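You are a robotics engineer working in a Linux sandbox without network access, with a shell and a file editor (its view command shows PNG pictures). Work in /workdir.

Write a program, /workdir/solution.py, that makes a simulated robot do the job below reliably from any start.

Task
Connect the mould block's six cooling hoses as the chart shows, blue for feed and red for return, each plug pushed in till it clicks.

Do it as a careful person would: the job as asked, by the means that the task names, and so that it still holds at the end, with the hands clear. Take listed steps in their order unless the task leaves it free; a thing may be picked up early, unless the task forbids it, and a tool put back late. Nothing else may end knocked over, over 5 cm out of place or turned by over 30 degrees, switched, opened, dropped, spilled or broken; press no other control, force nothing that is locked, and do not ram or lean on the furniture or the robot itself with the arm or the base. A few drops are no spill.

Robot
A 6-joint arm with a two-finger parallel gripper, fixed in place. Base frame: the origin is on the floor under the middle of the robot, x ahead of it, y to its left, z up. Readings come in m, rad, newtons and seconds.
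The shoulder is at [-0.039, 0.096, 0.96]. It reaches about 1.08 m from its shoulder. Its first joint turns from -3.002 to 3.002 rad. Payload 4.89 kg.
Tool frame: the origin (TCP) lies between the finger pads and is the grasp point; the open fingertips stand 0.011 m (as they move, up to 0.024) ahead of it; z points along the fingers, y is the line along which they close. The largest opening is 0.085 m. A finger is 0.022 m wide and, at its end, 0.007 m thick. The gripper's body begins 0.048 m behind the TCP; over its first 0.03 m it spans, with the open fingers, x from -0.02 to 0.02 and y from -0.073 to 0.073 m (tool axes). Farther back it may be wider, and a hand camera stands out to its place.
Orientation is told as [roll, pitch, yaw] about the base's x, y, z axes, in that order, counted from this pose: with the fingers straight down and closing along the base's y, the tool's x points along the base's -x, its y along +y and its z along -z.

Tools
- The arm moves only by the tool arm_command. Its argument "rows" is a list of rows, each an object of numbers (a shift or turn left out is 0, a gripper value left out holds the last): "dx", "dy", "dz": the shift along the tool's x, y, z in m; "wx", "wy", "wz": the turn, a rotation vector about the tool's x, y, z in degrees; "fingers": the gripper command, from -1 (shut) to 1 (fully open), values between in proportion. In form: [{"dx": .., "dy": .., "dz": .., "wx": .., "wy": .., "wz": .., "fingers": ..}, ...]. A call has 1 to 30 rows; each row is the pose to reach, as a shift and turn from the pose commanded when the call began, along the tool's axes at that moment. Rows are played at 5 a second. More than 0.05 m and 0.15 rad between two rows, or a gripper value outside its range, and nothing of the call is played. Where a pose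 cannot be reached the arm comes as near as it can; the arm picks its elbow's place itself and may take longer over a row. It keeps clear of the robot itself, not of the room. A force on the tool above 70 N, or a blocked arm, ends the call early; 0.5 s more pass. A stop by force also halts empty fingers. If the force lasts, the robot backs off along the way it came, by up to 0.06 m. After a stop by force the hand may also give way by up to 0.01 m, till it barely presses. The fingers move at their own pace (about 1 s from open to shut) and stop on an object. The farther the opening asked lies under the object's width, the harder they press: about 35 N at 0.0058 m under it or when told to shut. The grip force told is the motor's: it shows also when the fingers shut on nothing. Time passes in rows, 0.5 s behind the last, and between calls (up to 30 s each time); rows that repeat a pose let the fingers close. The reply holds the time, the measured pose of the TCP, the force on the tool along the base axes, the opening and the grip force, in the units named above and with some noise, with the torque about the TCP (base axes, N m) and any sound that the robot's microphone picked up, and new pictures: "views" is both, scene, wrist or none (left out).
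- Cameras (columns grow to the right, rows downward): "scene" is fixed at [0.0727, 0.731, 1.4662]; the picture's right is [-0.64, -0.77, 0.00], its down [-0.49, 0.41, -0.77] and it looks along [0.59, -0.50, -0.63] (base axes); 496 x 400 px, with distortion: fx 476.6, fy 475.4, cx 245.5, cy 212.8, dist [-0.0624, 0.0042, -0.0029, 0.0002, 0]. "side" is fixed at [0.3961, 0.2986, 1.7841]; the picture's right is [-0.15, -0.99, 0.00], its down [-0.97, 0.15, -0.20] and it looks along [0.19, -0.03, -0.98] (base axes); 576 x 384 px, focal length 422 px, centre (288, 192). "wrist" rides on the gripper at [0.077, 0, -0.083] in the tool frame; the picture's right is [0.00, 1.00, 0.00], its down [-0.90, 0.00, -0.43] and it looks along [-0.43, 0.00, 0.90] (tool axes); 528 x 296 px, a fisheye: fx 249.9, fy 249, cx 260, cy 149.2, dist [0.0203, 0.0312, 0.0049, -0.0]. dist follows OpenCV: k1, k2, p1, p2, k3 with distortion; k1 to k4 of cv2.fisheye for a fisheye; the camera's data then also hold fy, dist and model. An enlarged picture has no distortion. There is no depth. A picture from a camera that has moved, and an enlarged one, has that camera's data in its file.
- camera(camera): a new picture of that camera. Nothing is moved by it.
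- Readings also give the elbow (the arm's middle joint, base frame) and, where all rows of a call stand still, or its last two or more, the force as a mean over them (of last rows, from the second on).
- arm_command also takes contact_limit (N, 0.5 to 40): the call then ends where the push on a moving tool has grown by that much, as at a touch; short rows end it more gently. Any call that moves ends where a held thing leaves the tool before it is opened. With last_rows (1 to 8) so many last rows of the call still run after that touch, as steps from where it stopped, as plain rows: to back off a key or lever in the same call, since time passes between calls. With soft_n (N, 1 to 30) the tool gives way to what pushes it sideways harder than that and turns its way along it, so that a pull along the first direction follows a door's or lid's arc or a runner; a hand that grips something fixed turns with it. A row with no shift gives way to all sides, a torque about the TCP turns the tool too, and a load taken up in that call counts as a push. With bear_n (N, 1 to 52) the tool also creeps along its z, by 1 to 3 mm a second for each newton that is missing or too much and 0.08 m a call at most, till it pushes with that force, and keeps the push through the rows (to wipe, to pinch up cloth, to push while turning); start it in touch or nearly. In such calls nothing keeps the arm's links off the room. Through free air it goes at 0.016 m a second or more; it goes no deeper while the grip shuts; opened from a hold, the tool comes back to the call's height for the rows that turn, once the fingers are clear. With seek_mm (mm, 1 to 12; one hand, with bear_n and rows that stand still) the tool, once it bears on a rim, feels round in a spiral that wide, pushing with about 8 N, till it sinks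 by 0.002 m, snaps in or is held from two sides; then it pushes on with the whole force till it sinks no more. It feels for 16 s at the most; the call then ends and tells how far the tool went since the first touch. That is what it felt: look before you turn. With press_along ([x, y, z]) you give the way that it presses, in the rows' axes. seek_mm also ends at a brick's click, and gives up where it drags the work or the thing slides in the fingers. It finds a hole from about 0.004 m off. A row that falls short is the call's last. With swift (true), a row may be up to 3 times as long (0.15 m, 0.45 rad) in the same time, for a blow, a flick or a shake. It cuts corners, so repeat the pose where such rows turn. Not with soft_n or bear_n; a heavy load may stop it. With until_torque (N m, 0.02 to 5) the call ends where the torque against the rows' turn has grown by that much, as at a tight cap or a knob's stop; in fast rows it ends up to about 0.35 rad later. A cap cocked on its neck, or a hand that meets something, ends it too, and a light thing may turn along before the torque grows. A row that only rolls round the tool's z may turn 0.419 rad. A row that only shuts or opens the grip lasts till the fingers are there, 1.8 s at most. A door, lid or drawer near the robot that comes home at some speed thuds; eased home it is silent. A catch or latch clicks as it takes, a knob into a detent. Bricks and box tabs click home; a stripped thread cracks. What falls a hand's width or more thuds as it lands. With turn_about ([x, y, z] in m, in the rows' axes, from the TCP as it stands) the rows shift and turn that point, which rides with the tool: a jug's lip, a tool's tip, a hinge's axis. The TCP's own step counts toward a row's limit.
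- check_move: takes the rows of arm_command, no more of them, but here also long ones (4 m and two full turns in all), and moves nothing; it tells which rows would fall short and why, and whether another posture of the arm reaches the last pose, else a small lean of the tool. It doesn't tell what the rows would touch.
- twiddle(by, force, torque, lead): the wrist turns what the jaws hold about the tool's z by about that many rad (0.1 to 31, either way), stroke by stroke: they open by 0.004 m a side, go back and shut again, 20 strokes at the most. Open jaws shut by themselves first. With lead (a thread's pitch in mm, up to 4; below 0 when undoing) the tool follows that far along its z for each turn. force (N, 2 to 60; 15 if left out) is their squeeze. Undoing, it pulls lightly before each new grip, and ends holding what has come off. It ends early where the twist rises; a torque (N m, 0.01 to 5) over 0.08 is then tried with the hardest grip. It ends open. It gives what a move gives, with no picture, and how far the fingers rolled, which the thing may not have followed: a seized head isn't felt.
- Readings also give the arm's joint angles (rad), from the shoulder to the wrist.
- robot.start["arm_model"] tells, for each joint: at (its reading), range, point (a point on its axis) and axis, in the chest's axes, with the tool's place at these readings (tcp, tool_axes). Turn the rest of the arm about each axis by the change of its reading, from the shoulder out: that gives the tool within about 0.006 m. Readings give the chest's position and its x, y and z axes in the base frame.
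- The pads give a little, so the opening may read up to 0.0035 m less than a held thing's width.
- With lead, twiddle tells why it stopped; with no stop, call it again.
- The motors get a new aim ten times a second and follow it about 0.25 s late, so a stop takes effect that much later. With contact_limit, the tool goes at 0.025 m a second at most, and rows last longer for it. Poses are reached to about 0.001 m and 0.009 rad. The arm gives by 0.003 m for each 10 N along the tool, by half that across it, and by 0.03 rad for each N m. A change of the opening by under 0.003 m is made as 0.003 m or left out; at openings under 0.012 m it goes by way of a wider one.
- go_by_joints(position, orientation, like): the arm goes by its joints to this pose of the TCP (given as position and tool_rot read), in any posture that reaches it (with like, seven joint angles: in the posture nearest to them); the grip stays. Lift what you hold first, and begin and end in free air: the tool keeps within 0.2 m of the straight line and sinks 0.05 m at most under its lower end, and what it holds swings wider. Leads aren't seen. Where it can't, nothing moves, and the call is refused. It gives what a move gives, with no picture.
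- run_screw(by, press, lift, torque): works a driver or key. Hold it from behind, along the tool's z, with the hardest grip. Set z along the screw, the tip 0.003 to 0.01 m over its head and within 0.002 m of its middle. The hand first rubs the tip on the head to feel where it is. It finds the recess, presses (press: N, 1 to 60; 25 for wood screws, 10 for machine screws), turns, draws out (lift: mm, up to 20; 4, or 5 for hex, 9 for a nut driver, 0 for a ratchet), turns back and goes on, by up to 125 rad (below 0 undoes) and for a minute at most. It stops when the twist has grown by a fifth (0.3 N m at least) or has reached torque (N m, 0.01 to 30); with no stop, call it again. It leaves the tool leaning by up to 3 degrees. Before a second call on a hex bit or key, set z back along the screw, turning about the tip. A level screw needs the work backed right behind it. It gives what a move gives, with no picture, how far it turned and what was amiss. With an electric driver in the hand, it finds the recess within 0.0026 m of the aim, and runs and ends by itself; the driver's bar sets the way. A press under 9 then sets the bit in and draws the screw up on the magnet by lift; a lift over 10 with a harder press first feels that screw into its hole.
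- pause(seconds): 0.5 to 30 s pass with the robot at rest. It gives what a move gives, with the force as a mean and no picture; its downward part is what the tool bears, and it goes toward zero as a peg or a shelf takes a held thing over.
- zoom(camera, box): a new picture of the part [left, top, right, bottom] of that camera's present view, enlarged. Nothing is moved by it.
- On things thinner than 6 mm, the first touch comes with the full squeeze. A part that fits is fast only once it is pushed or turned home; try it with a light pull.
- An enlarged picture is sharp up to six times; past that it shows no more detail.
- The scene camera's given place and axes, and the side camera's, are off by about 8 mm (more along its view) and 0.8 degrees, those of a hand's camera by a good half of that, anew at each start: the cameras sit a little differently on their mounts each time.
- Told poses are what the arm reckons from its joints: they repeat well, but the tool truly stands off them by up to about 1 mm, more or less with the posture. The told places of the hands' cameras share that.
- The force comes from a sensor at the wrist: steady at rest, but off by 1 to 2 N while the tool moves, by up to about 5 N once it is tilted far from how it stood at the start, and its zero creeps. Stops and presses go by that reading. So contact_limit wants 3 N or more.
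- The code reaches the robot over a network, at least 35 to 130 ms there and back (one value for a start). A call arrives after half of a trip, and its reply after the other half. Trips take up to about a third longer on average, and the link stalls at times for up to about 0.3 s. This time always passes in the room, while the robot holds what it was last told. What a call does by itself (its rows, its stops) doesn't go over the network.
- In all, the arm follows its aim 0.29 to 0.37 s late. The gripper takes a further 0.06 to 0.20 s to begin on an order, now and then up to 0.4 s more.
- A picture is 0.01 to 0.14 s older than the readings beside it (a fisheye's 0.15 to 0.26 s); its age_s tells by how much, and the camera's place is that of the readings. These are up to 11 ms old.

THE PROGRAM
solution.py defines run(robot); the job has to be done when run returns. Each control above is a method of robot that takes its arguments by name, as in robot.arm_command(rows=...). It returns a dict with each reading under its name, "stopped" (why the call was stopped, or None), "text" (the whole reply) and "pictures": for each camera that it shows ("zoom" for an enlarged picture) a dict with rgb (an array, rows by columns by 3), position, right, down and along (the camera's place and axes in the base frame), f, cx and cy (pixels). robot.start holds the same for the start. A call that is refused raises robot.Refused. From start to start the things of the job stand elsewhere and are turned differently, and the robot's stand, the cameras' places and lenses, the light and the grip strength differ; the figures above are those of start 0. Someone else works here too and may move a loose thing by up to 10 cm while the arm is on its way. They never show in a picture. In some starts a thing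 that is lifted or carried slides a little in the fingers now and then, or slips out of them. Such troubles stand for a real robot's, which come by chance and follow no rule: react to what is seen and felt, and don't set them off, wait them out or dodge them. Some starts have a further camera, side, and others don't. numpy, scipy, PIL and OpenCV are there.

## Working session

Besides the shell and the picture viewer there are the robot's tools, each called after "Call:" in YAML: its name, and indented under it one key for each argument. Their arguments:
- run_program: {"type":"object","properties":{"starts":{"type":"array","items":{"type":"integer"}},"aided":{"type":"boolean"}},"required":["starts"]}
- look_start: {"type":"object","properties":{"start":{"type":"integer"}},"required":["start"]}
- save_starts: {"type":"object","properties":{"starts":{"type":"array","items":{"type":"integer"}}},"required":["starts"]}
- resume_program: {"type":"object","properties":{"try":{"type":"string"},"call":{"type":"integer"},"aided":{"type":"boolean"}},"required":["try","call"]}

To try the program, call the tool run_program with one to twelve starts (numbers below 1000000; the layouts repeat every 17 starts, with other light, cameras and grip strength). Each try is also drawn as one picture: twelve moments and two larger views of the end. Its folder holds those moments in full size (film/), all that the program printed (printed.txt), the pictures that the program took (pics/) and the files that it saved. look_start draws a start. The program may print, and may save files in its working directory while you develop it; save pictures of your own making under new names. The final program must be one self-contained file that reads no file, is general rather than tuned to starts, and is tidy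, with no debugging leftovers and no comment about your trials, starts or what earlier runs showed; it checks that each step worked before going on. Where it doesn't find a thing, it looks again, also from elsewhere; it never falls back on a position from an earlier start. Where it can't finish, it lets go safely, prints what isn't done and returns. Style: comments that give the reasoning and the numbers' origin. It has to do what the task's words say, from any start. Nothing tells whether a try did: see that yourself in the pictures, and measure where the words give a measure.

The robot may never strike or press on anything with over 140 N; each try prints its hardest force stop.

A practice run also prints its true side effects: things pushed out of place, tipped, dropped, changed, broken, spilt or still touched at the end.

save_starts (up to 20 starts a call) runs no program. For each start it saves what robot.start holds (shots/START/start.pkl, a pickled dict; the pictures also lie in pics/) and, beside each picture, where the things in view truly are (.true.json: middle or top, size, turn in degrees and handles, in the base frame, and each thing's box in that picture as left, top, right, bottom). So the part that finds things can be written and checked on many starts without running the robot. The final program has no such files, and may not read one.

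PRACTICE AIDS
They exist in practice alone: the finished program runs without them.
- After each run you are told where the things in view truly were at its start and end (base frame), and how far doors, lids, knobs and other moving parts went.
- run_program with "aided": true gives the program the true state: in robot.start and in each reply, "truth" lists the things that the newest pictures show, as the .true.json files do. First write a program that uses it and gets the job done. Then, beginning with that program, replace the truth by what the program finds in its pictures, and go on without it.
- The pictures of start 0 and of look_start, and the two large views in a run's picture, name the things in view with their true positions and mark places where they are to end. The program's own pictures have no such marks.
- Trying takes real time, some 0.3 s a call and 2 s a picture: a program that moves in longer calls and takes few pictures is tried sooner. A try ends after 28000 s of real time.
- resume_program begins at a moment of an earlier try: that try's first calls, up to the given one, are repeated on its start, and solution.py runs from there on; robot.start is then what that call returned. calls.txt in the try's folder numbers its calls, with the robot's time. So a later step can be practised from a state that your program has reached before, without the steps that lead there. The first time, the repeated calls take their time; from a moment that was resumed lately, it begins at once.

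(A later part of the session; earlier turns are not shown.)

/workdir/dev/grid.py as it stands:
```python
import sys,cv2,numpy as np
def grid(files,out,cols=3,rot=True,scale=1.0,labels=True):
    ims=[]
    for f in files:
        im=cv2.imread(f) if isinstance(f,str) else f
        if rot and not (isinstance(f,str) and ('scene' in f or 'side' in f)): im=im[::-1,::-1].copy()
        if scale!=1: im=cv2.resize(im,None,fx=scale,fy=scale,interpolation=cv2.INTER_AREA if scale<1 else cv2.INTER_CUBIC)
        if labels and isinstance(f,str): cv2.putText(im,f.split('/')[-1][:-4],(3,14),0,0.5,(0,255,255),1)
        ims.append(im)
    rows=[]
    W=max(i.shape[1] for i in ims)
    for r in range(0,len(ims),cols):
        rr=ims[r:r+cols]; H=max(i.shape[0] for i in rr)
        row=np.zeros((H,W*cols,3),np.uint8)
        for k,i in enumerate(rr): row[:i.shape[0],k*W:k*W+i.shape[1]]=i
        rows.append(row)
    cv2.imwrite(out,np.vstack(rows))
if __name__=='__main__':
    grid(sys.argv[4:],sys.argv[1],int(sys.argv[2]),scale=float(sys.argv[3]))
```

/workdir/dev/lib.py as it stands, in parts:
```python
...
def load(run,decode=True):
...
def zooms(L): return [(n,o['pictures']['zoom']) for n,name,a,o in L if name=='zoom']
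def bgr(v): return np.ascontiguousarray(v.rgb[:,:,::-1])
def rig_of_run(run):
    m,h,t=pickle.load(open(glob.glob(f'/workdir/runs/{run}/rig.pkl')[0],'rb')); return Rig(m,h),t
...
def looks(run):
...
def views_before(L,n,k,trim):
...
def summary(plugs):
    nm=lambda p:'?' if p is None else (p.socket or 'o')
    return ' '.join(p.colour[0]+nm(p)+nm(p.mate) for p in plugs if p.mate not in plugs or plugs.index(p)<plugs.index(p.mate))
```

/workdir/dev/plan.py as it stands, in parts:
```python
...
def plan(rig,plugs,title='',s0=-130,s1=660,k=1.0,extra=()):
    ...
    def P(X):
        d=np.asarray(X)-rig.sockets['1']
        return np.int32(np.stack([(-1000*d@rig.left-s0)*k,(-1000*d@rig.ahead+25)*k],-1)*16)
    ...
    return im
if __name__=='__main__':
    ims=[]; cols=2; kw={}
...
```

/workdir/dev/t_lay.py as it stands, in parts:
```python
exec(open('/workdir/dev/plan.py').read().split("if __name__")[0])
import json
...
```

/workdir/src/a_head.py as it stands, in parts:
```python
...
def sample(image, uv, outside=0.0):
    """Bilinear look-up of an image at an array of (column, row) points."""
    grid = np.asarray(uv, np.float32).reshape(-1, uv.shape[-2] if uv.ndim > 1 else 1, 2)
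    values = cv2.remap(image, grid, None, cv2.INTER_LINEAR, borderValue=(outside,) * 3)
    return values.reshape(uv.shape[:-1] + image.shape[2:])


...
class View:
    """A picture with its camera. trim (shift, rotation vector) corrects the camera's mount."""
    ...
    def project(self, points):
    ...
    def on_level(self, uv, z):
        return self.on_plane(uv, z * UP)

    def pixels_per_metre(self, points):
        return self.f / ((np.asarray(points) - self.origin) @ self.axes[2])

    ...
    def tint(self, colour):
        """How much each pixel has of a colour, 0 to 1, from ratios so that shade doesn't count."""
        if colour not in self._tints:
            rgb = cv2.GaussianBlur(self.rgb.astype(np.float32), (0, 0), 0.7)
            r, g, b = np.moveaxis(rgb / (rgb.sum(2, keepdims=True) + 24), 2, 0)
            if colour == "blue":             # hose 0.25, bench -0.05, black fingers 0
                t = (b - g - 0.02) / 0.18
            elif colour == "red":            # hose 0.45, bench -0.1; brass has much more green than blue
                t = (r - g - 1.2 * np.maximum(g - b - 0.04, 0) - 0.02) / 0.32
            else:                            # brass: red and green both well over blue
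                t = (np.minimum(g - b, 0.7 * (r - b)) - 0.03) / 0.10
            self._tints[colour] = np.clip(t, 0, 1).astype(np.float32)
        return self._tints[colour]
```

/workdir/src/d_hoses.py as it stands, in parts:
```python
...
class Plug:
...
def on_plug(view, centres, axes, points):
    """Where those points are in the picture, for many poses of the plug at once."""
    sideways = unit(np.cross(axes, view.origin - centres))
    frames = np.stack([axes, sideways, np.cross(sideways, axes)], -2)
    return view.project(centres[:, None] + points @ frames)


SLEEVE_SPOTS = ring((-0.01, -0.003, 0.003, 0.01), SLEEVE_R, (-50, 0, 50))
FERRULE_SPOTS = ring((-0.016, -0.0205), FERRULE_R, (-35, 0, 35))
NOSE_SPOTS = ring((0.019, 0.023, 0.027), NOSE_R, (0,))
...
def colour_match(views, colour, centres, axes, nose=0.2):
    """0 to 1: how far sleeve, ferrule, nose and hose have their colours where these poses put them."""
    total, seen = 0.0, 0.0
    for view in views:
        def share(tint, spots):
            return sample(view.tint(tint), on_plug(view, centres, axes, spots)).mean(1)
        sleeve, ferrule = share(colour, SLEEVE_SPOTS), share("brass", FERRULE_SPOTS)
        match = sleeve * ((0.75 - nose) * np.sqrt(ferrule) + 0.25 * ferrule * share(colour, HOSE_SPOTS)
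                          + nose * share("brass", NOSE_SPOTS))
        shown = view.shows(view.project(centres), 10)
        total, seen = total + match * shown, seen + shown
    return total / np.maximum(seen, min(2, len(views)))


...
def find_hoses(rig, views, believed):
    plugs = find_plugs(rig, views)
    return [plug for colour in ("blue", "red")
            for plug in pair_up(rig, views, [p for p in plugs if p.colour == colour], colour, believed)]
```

View /workdir/view/g.png

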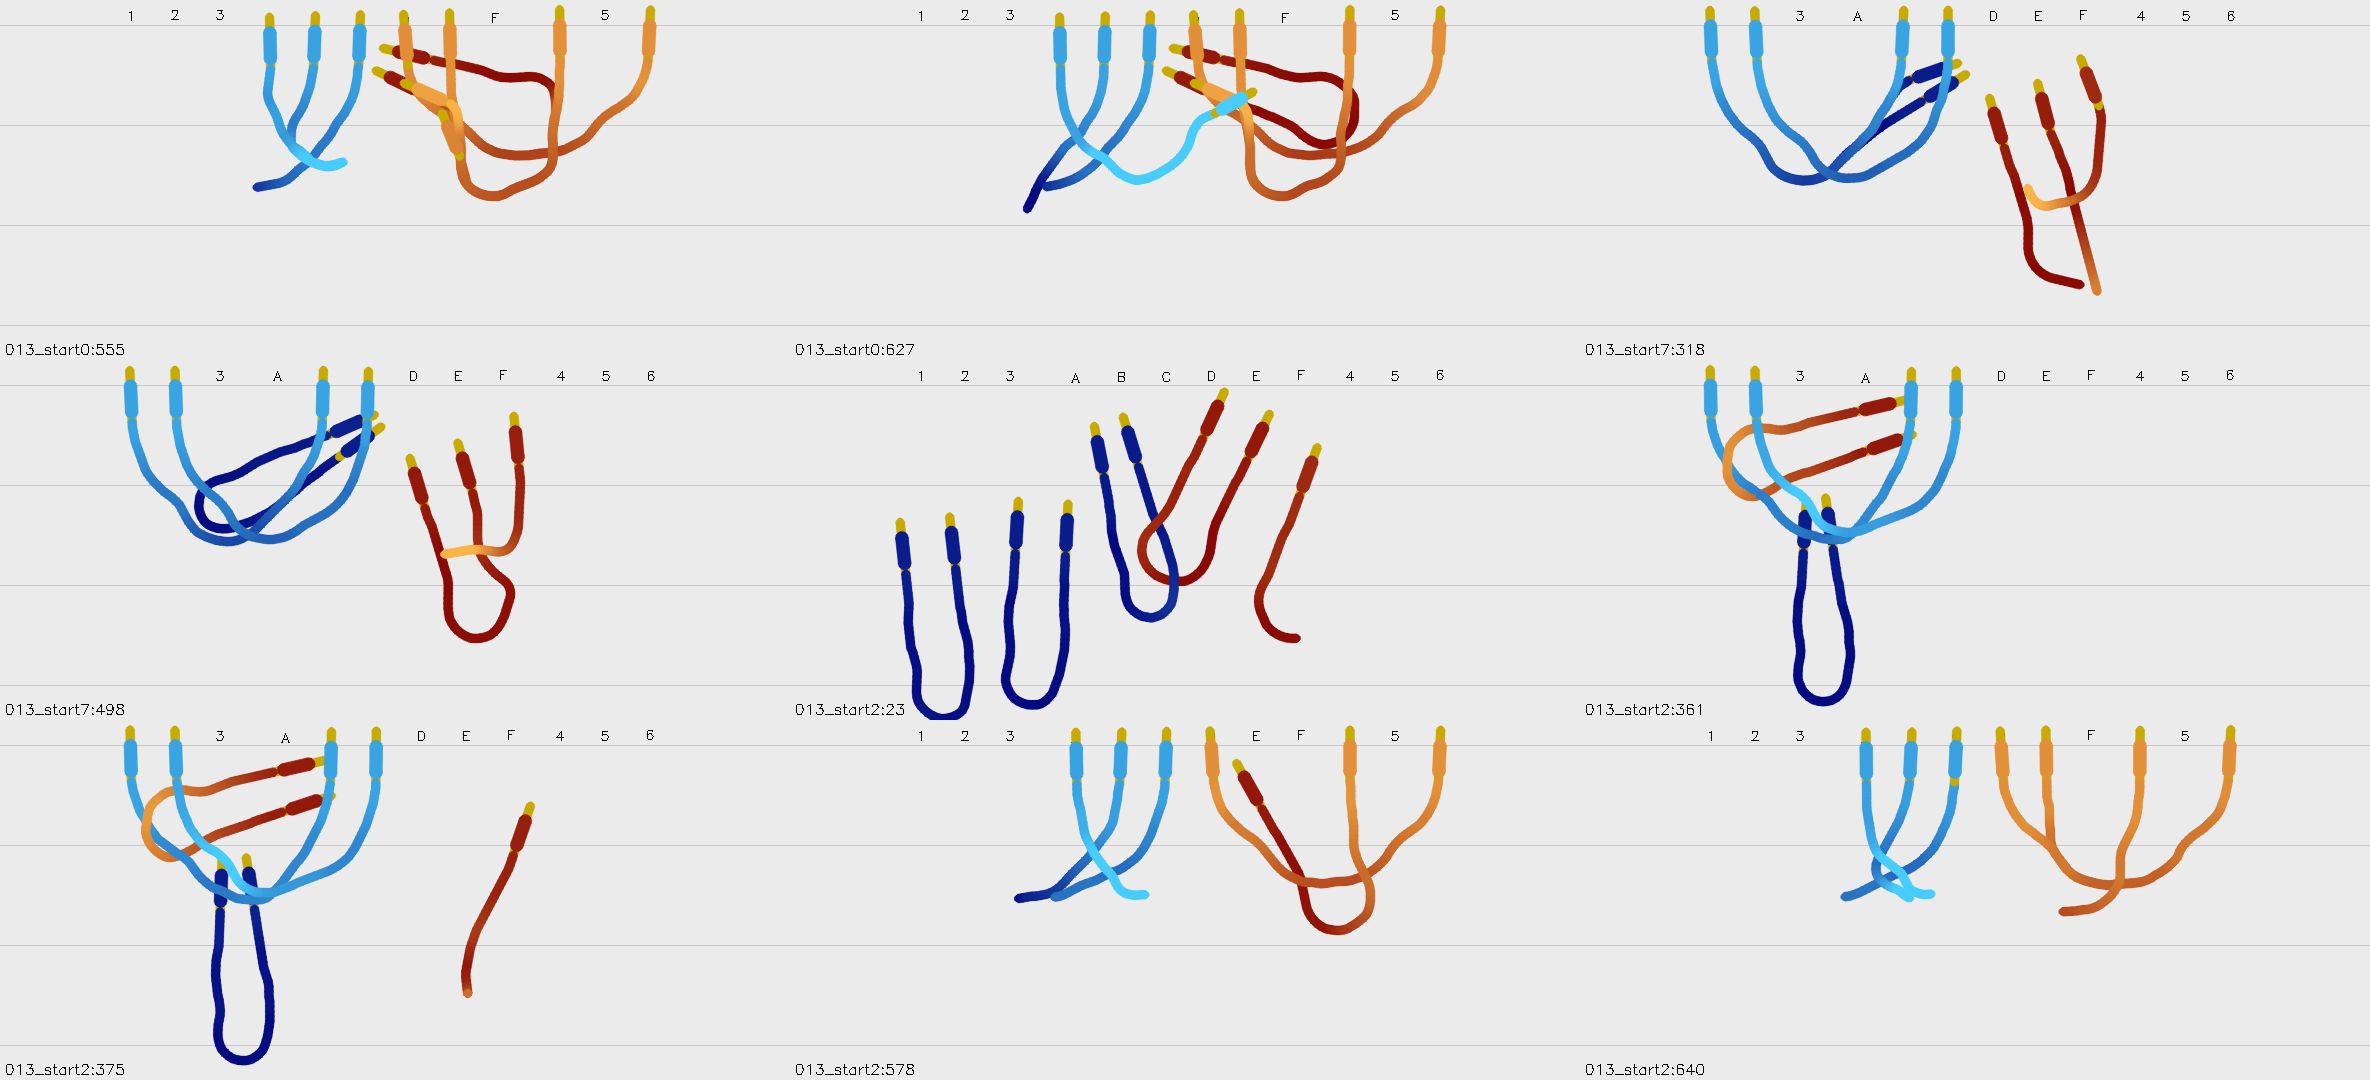

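```bash
cd /workdir; cat > dev/t_crop.py <<'E'
"""t_crop.py run:call:index ... crops round a plug of that look (index 'm' = mate of a seated plug)"""
exec(open('/workdir/dev/lib.py').read())
ims=[]
for a in sys.argv[1:]:
    run,n,*c=a.split(':'); n=int(n); rig,trim=rig_of_run(run); L=load(run)
    m,k,ps=[l for l in looks(run) if l[0]==n][0]
    p=min([p for p in ps if not p.socket and p.mate and p.mate.socket],key=lambda p:p.score)
    V=views_before(L,n,k,trim)[:3]
    if c: V=V[:2]+views_before(L,int(c[0]),1,trim)
    for v in V:
        uv=v.project(p.centre); r=0.045*v.pixels_per_metre(p.centre)
        M=np.array([[r/130,0,uv[0]-r],[0,r/130,uv[1]-r]])
        ims.append(cv2.warpAffine(bgr(v),M,(260,260),flags=cv2.WARP_INVERSE_MAP|cv2.INTER_CUBIC))
        S=lambda sp:on_plug(v,p.centre[None],p.axis[None],sp)
        print(a,'ferrule',np.int32(sample(v.rgb.astype(np.float32),S(FERRULE_SPOTS)).mean((0,1))),'nose',np.int32(sample(v.rgb.astype(np.float32),S(NOSE_SPOTS)).mean((0,1))),'sleeve',np.int32(sample(v.rgb.astype(np.float32),S(SLEEVE_SPOTS)).mean((0,1))),round(p.score,2), v.rgb.shape)
grid(ims,'view/g.png',6)
E
python3 dev/t_crop.py 013_start10:169 013_start10:107 013_start7:52:56 013_start0:193
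```

```text
013_start10:169 ferrule [30 39 39] nose [30 41 51] sleeve [ 25  52 102] 0.19 (528, 528, 3)
013_start10:169 ferrule [65 62 39] nose [48 50 36] sleeve [ 31  64 127] 0.19 (528, 528, 3)
013_start10:169 ferrule [27 41 57] nose [ 31  63 126] sleeve [ 26  56 109] 0.19 (528, 528, 3)
013_start10:107 ferrule [70 65 36] nose [69 65 34] sleeve [ 35  71 136] 0.54 (528, 528, 3)
013_start10:107 ferrule [52 53 39] nose [61 64 53] sleeve [ 29  57 108] 0.54 (528, 528, 3)
013_start10:107 ferrule [55 55 38] nose [65 64 42] sleeve [ 34  68 129] 0.54 (528, 528, 3)
013_start7:52:56 ferrule [110  93  54] nose [75 71 52] sleeve [ 48  83 151] 0.58 (528, 528, 3)
013_start7:52:56 ferrule [55 56 45] nose [73 71 65] sleeve [ 39  70 132] 0.58 (528, 528, 3)
013_start7:52:56 ferrule [33 40 35] nose [89 82 68] sleeve [24 47 94] 0.58 (528, 528, 3)
013_start0:193 ferrule [46 53 65] nose [ 57  99 177] sleeve [ 42  75 139] 0.4 (528, 528, 3)
013_start0:193 ferrule [55 58 61] nose [96 95 71] sleeve [ 42  78 146] 0.4 (528, 528, 3)
013_start0:193 ferrule [71 66 50] nose [104  99  63] sleeve [ 41  75 142] 0.4 (528, 528, 3)
```

View /workdir/view/g.png

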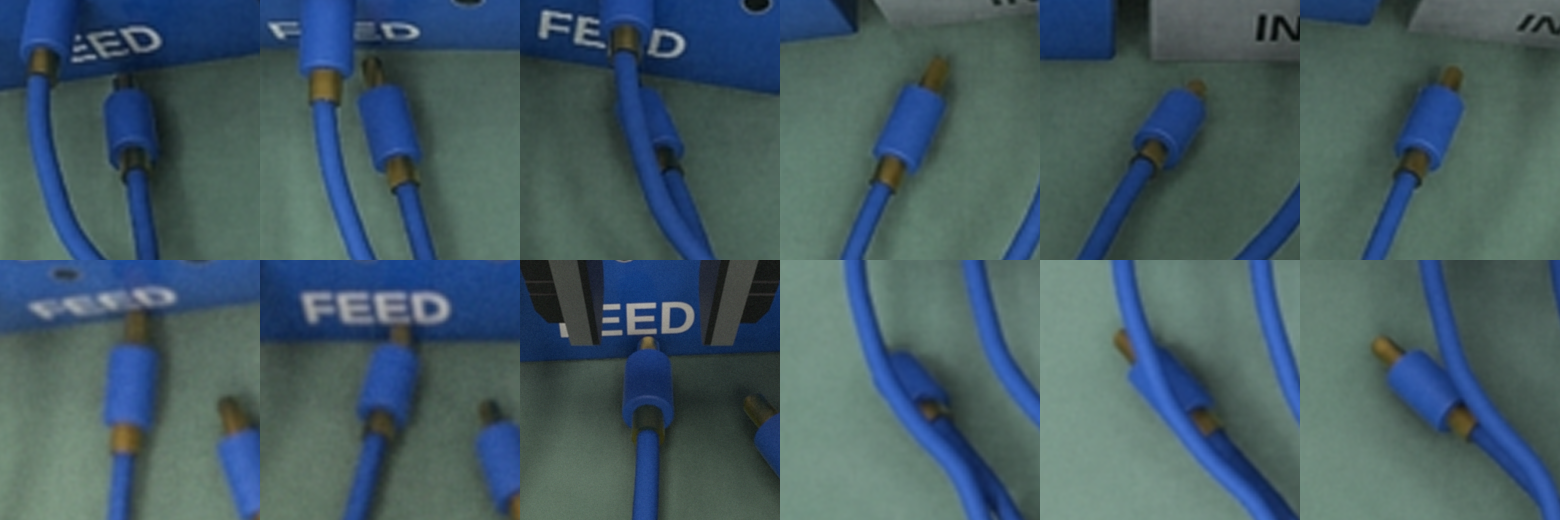

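```bash
cd /workdir; cat dev/t_looks.py; ls runs/010_start2; cat > dev/t_over.py <<'E'
exec(open('/workdir/dev/lib.py').read())
ims=[]
for run in sys.argv[1:]:
    rig,trim=rig_of_run(run); L=load(run); Z=zooms(L)
    V=[View(P,trim) for n,P in Z]
    print(run,[n for n,P in Z], len(looks(run)) if glob.glob(f'runs/{run}/looks.pkl') else None)
E
python3 dev/t_over.py 010_start2 010_start3; cat dev/m2.py | head -40
```

```text
"""t_looks.py [-v] run[:call] ... : redo the looks of runs"""
exec(open('/workdir/dev/lib.py').read())
VERBOSE='-v' in sys.argv
ims=[]
for a in [a for a in sys.argv[1:] if a[0]!='-']:
    run,*only=a.split(':'); rig,trim=rig_of_run(run); L=load(run)
    for n,k,old in looks(run):
        if only and str(n) not in only: continue
        V=views_before(L,n,k,trim); t0=time.time(); P=find_hoses(rig,V,[])
        print(n,summary(P),'|',' '.join(f'{p.socket}:{p.proud*1000:.1f}/{p.score:.2f}' for p in P if p.socket),'| low',[round(float(p.score),2) for p in P if not p.socket and p.score<0.7],f'{time.time()-t0:.1f}s')
        if only:
            for v in V[:3]:
                im=draw(v,P,1.2); m=cv2.resize(v.clear,im.shape[1::-1])<0.5; im[m]=im[m]//2+np.uint8([0,0,100]); ims.append(im)
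if ims: grid(ims,'view/g.png',3)
calls.txt
film
film.png
log.pkl
pics
printed.txt
rig.pkl
solution.py
010_start2 [2, 4, 6, 8, 10, 12, 14, 16, 18, 20, 22, 24, 26, 28, 30, 32, 34] None
010_start3 [2, 4, 6, 8, 10, 12, 14, 16, 18, 20, 22, 24, 26, 28, 30, 32, 34] None
def run(robot):
    arm=Arm(robot)
    c=np.array([0.679,0.4265,0.7485]); h=math.radians(-13)
    B=(0.36,0.27,0.625,0.735)
    for turn,lean,d in ((1.57,-0.1,0.135),(-1.57,-0.1,0.135),(0,-0.15,0.135),(0,0.26,0.135),(-1.57,0.3,0.135),(1.57,0.3,0.135)):
        arm.go(arm.shifted(0.03*UP))
        arm.look(c,d+0.02,B,h+turn,lean)
        print(arm.pose[0])
```

```bash
cd /workdir; python3 - <<'E'
import re
p='/workdir/src/a_head.py'; s=open(p).read()
s=s.replace('''            else:                            # brass: red and green both well over blue
                t = (np.minimum(g - b, 0.7 * (r - b)) - 0.03) / 0.10
''','''            elif colour == "brass":          # red and green both well over blue
                t = (np.minimum(g - b, 0.7 * (r - b)) - 0.03) / 0.10
            else:                            # metal: brass that mirrors the hand or a face is merely dark
                dark = (0.6 - rgb[..., 1] / np.percentile(rgb[..., 1], 75)) / 0.25
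                t = np.maximum(self.tint("brass"), np.minimum(dark, 0.75) - 1.5 * (self.tint("blue") + self.tint("red")))
''')
open(p,'w').write(s)
p='/workdir/src/d_hoses.py'; s=open(p).read()
s=s.replace('share("brass", FERRULE_SPOTS)','share("metal", FERRULE_SPOTS)').replace('share("brass", NOSE_SPOTS)','share("metal", NOSE_SPOTS)')
open(p,'w').write(s)
E
cat > dev/t_over.py <<'E'
exec(open('/workdir/dev/plan.py').read().split("if __name__")[0])
out={}
for run in sys.argv[1:]:
    rig,trim=rig_of_run(run); L=load(run); Z=zooms(L)
    for n in (23,29,35):
        V=views_before(L,n,3,trim); P=find_hoses(rig,V,[])
        out[run,n]=P
        mid=V[0].on_level(V[0].size/2,rig.bench); 
        txt=''
        H=[p for p in P if p.mate and P.index(p)<P.index(p.mate)]
        for a,b in itertools.combinations(H,2):
            D=cdist(a.hose[:,:2],b.hose[:,:2]); lab,c=ndimage.label(D<0.005,np.ones((3,3)))
            for q in range(1,c+1):
                i,j=np.unravel_index(np.where(lab==q,D,1).argmin(),D.shape)
                za,zb=(ndimage.gaussian_filter1d(h.hose[:,2]-rig.bench,4)[k]*1000 for h,k in((a,i),(b,j)))
                s=lambda h:round(-1000*(h.hose.mean(0)-rig.sockets['1'])@rig.left)
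                txt+=f' [{a.colour[0]}{s(a)} {za:.1f} {b.colour[0]}{s(b)} {zb:.1f} d{D[i,j]*1000:.0f}]'
        print(run,n,round(-1000*(mid-rig.sockets['1'])@rig.left),summary(P),txt,flush=True)
pickle.dump({k:[dict(colour=p.colour,centre=p.centre,axis=p.axis,score=p.score,socket=p.socket,hose=p.hose,mate=P.index(p.mate) if p.mate in P else None) for p in P] for k,P in out.items()},open(f'/tmp/over_{sys.argv[1]}.pkl','wb'))
E
(OMP_NUM_THREADS=1 python3 dev/t_over.py 010_start{0,2,3,4,6,7} > /tmp/a.txt &  OMP_NUM_THREADS=1 python3 dev/t_over.py 010_start{8,9,10,11,13,15} > /tmp/b.txt; wait); cat /tmp/a.txt /tmp/b.txt
```

```text
010_start0 23 205 boo bo? bo? bo? bo? bo? bo? ro? ro? 
010_start0 29 392 bo? boo roo roo roo  [r370 6.4 r310 12.9 d2] [r370 11.5 r310 4.9 d2]
010_start0 35 91 boo boo boo roo 
010_start2 23 217 bo? bo? bo? roo ro? ro? 
010_start2 29 405 boo roo roo roo  [b220 14.8 r269 4.6 d2] [b220 6.1 r269 13.0 d3]
010_start2 35 105 boo boo boo roo  [b220 9.9 r270 5.9 d2] [b220 8.1 r270 12.0 d2]
010_start3 23 217 boo boo boo bo? boo boo bo? ro? ro? ro?  [b120 87.3 b109 143.8 d1] [b120 80.3 b109 135.6 d1] [b120 91.3 b98 145.0 d0] [b120 106.3 b98 155.4 d1] [b120 113.3 b98 156.8 d0] [b120 97.1 b98 147.7 d4] [b109 239.3 b167 174.2 d2] [b109 70.3 b98 70.3 d2] [b109 90.7 b98 92.0 d1] [b109 159.9 b98 153.7 d1] [b167 64.4 b158 65.3 d0] [b167 73.1 b158 74.2 d1]
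010_start3 29 404 boo roo roo roo  [r485 17.3 r470 3.5 d2] [r485 25.1 r470 3.3 d2] [r485 10.8 r470 3.5 d1] [r485 10.6 r470 3.5 d2]
010_start3 35 103 boo boo boo roo 
010_start4 23 209 boo bo? boo boo bo? bo? bo? ro? ro? ro? ro?  [b121 44.9 b134 47.8 d0] [b121 177.7 b134 176.6 d1] [b121 242.1 b134 243.7 d1]
010_start4 29 395 boo boo roo roo roo  [b181 46.2 b196 71.7 d2] [b181 9.9 b196 88.7 d1] [b196 171.4 r308 5.2 d3]
010_start4 35 95 boo boo boo roo 
010_start6 23 211 bo? bo? bo? bo? ro? ro? ro? ro? 
010_start6 29 395 boo roo roo roo ro?  [r484 4.8 r440 14.9 d3] [r484 8.5 r440 3.5 d1]
010_start6 35 95 boo boo boo roo  [b153 3.3 b216 6.7 d2] [b153 3.5 b216 7.6 d2]
010_start7 23 216 boo boo boo bo? ro? ro? ro? ro?  [b187 122.3 b190 67.3 d2] [b187 124.5 b190 136.7 d4] [b187 18.4 b190 34.8 d2]
010_start7 29 402 bo? bo? boo roo roo roo 
010_start7 35 102 boo boo boo ro? ro? ro?  [b152 4.4 b148 13.4 d1] [b152 3.3 b148 12.3 d1] [b152 3.5 b148 10.5 d3] [b152 4.8 b148 13.0 d2]
010_start8 23 403 boo roo roo roo 
010_start8 29 104 boo boo boo roo  [b44 5.1 b-8 8.2 d2]
010_start8 35 104 boo boo boo roo  [b44 5.1 b-8 8.2 d2]
010_start9 23 216 bo? bo? ro? 
010_start9 29 400 boo boo roo roo roo  [b230 4.5 b240 3.5 d0]
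010_start9 35 101 boo boo boo roo  [b163 5.7 b226 12.2 d2]
010_start10 23 407 bo? bo? roo roo roo 
010_start10 29 108 boo boo boo roo  [b138 6.8 b123 16.1 d1] [b138 6.6 b123 19.4 d1]
010_start10 35 108 boo boo boo roo  [b138 6.8 b123 16.1 d1] [b138 6.6 b123 19.4 d1]
010_start11 23 399 boo roo roo roo 
010_start11 29 99 boo boo boo roo ro? 
010_start11 35 99 boo boo boo roo ro? 
010_start13 23 227 bo? ro? ro? ro? 
010_start13 29 410 bo? bo? roo roo roo 
010_start13 35 110 boo boo boo roo  [b147 22.3 b135 5.8 d1] [b147 19.5 b135 9.8 d2] [b147 9.0 b135 8.3 d1] [b147 9.3 b135 3.4 d2]
010_start15 23 221 boo bo? bo? bo? bo? ro? ro? 
010_start15 29 407 boo roo roo roo 
010_start15 35 108 boo boo boo roo  [b116 13.2 b42 3.2 d2] [b116 9.4 b42 3.6 d3]
```

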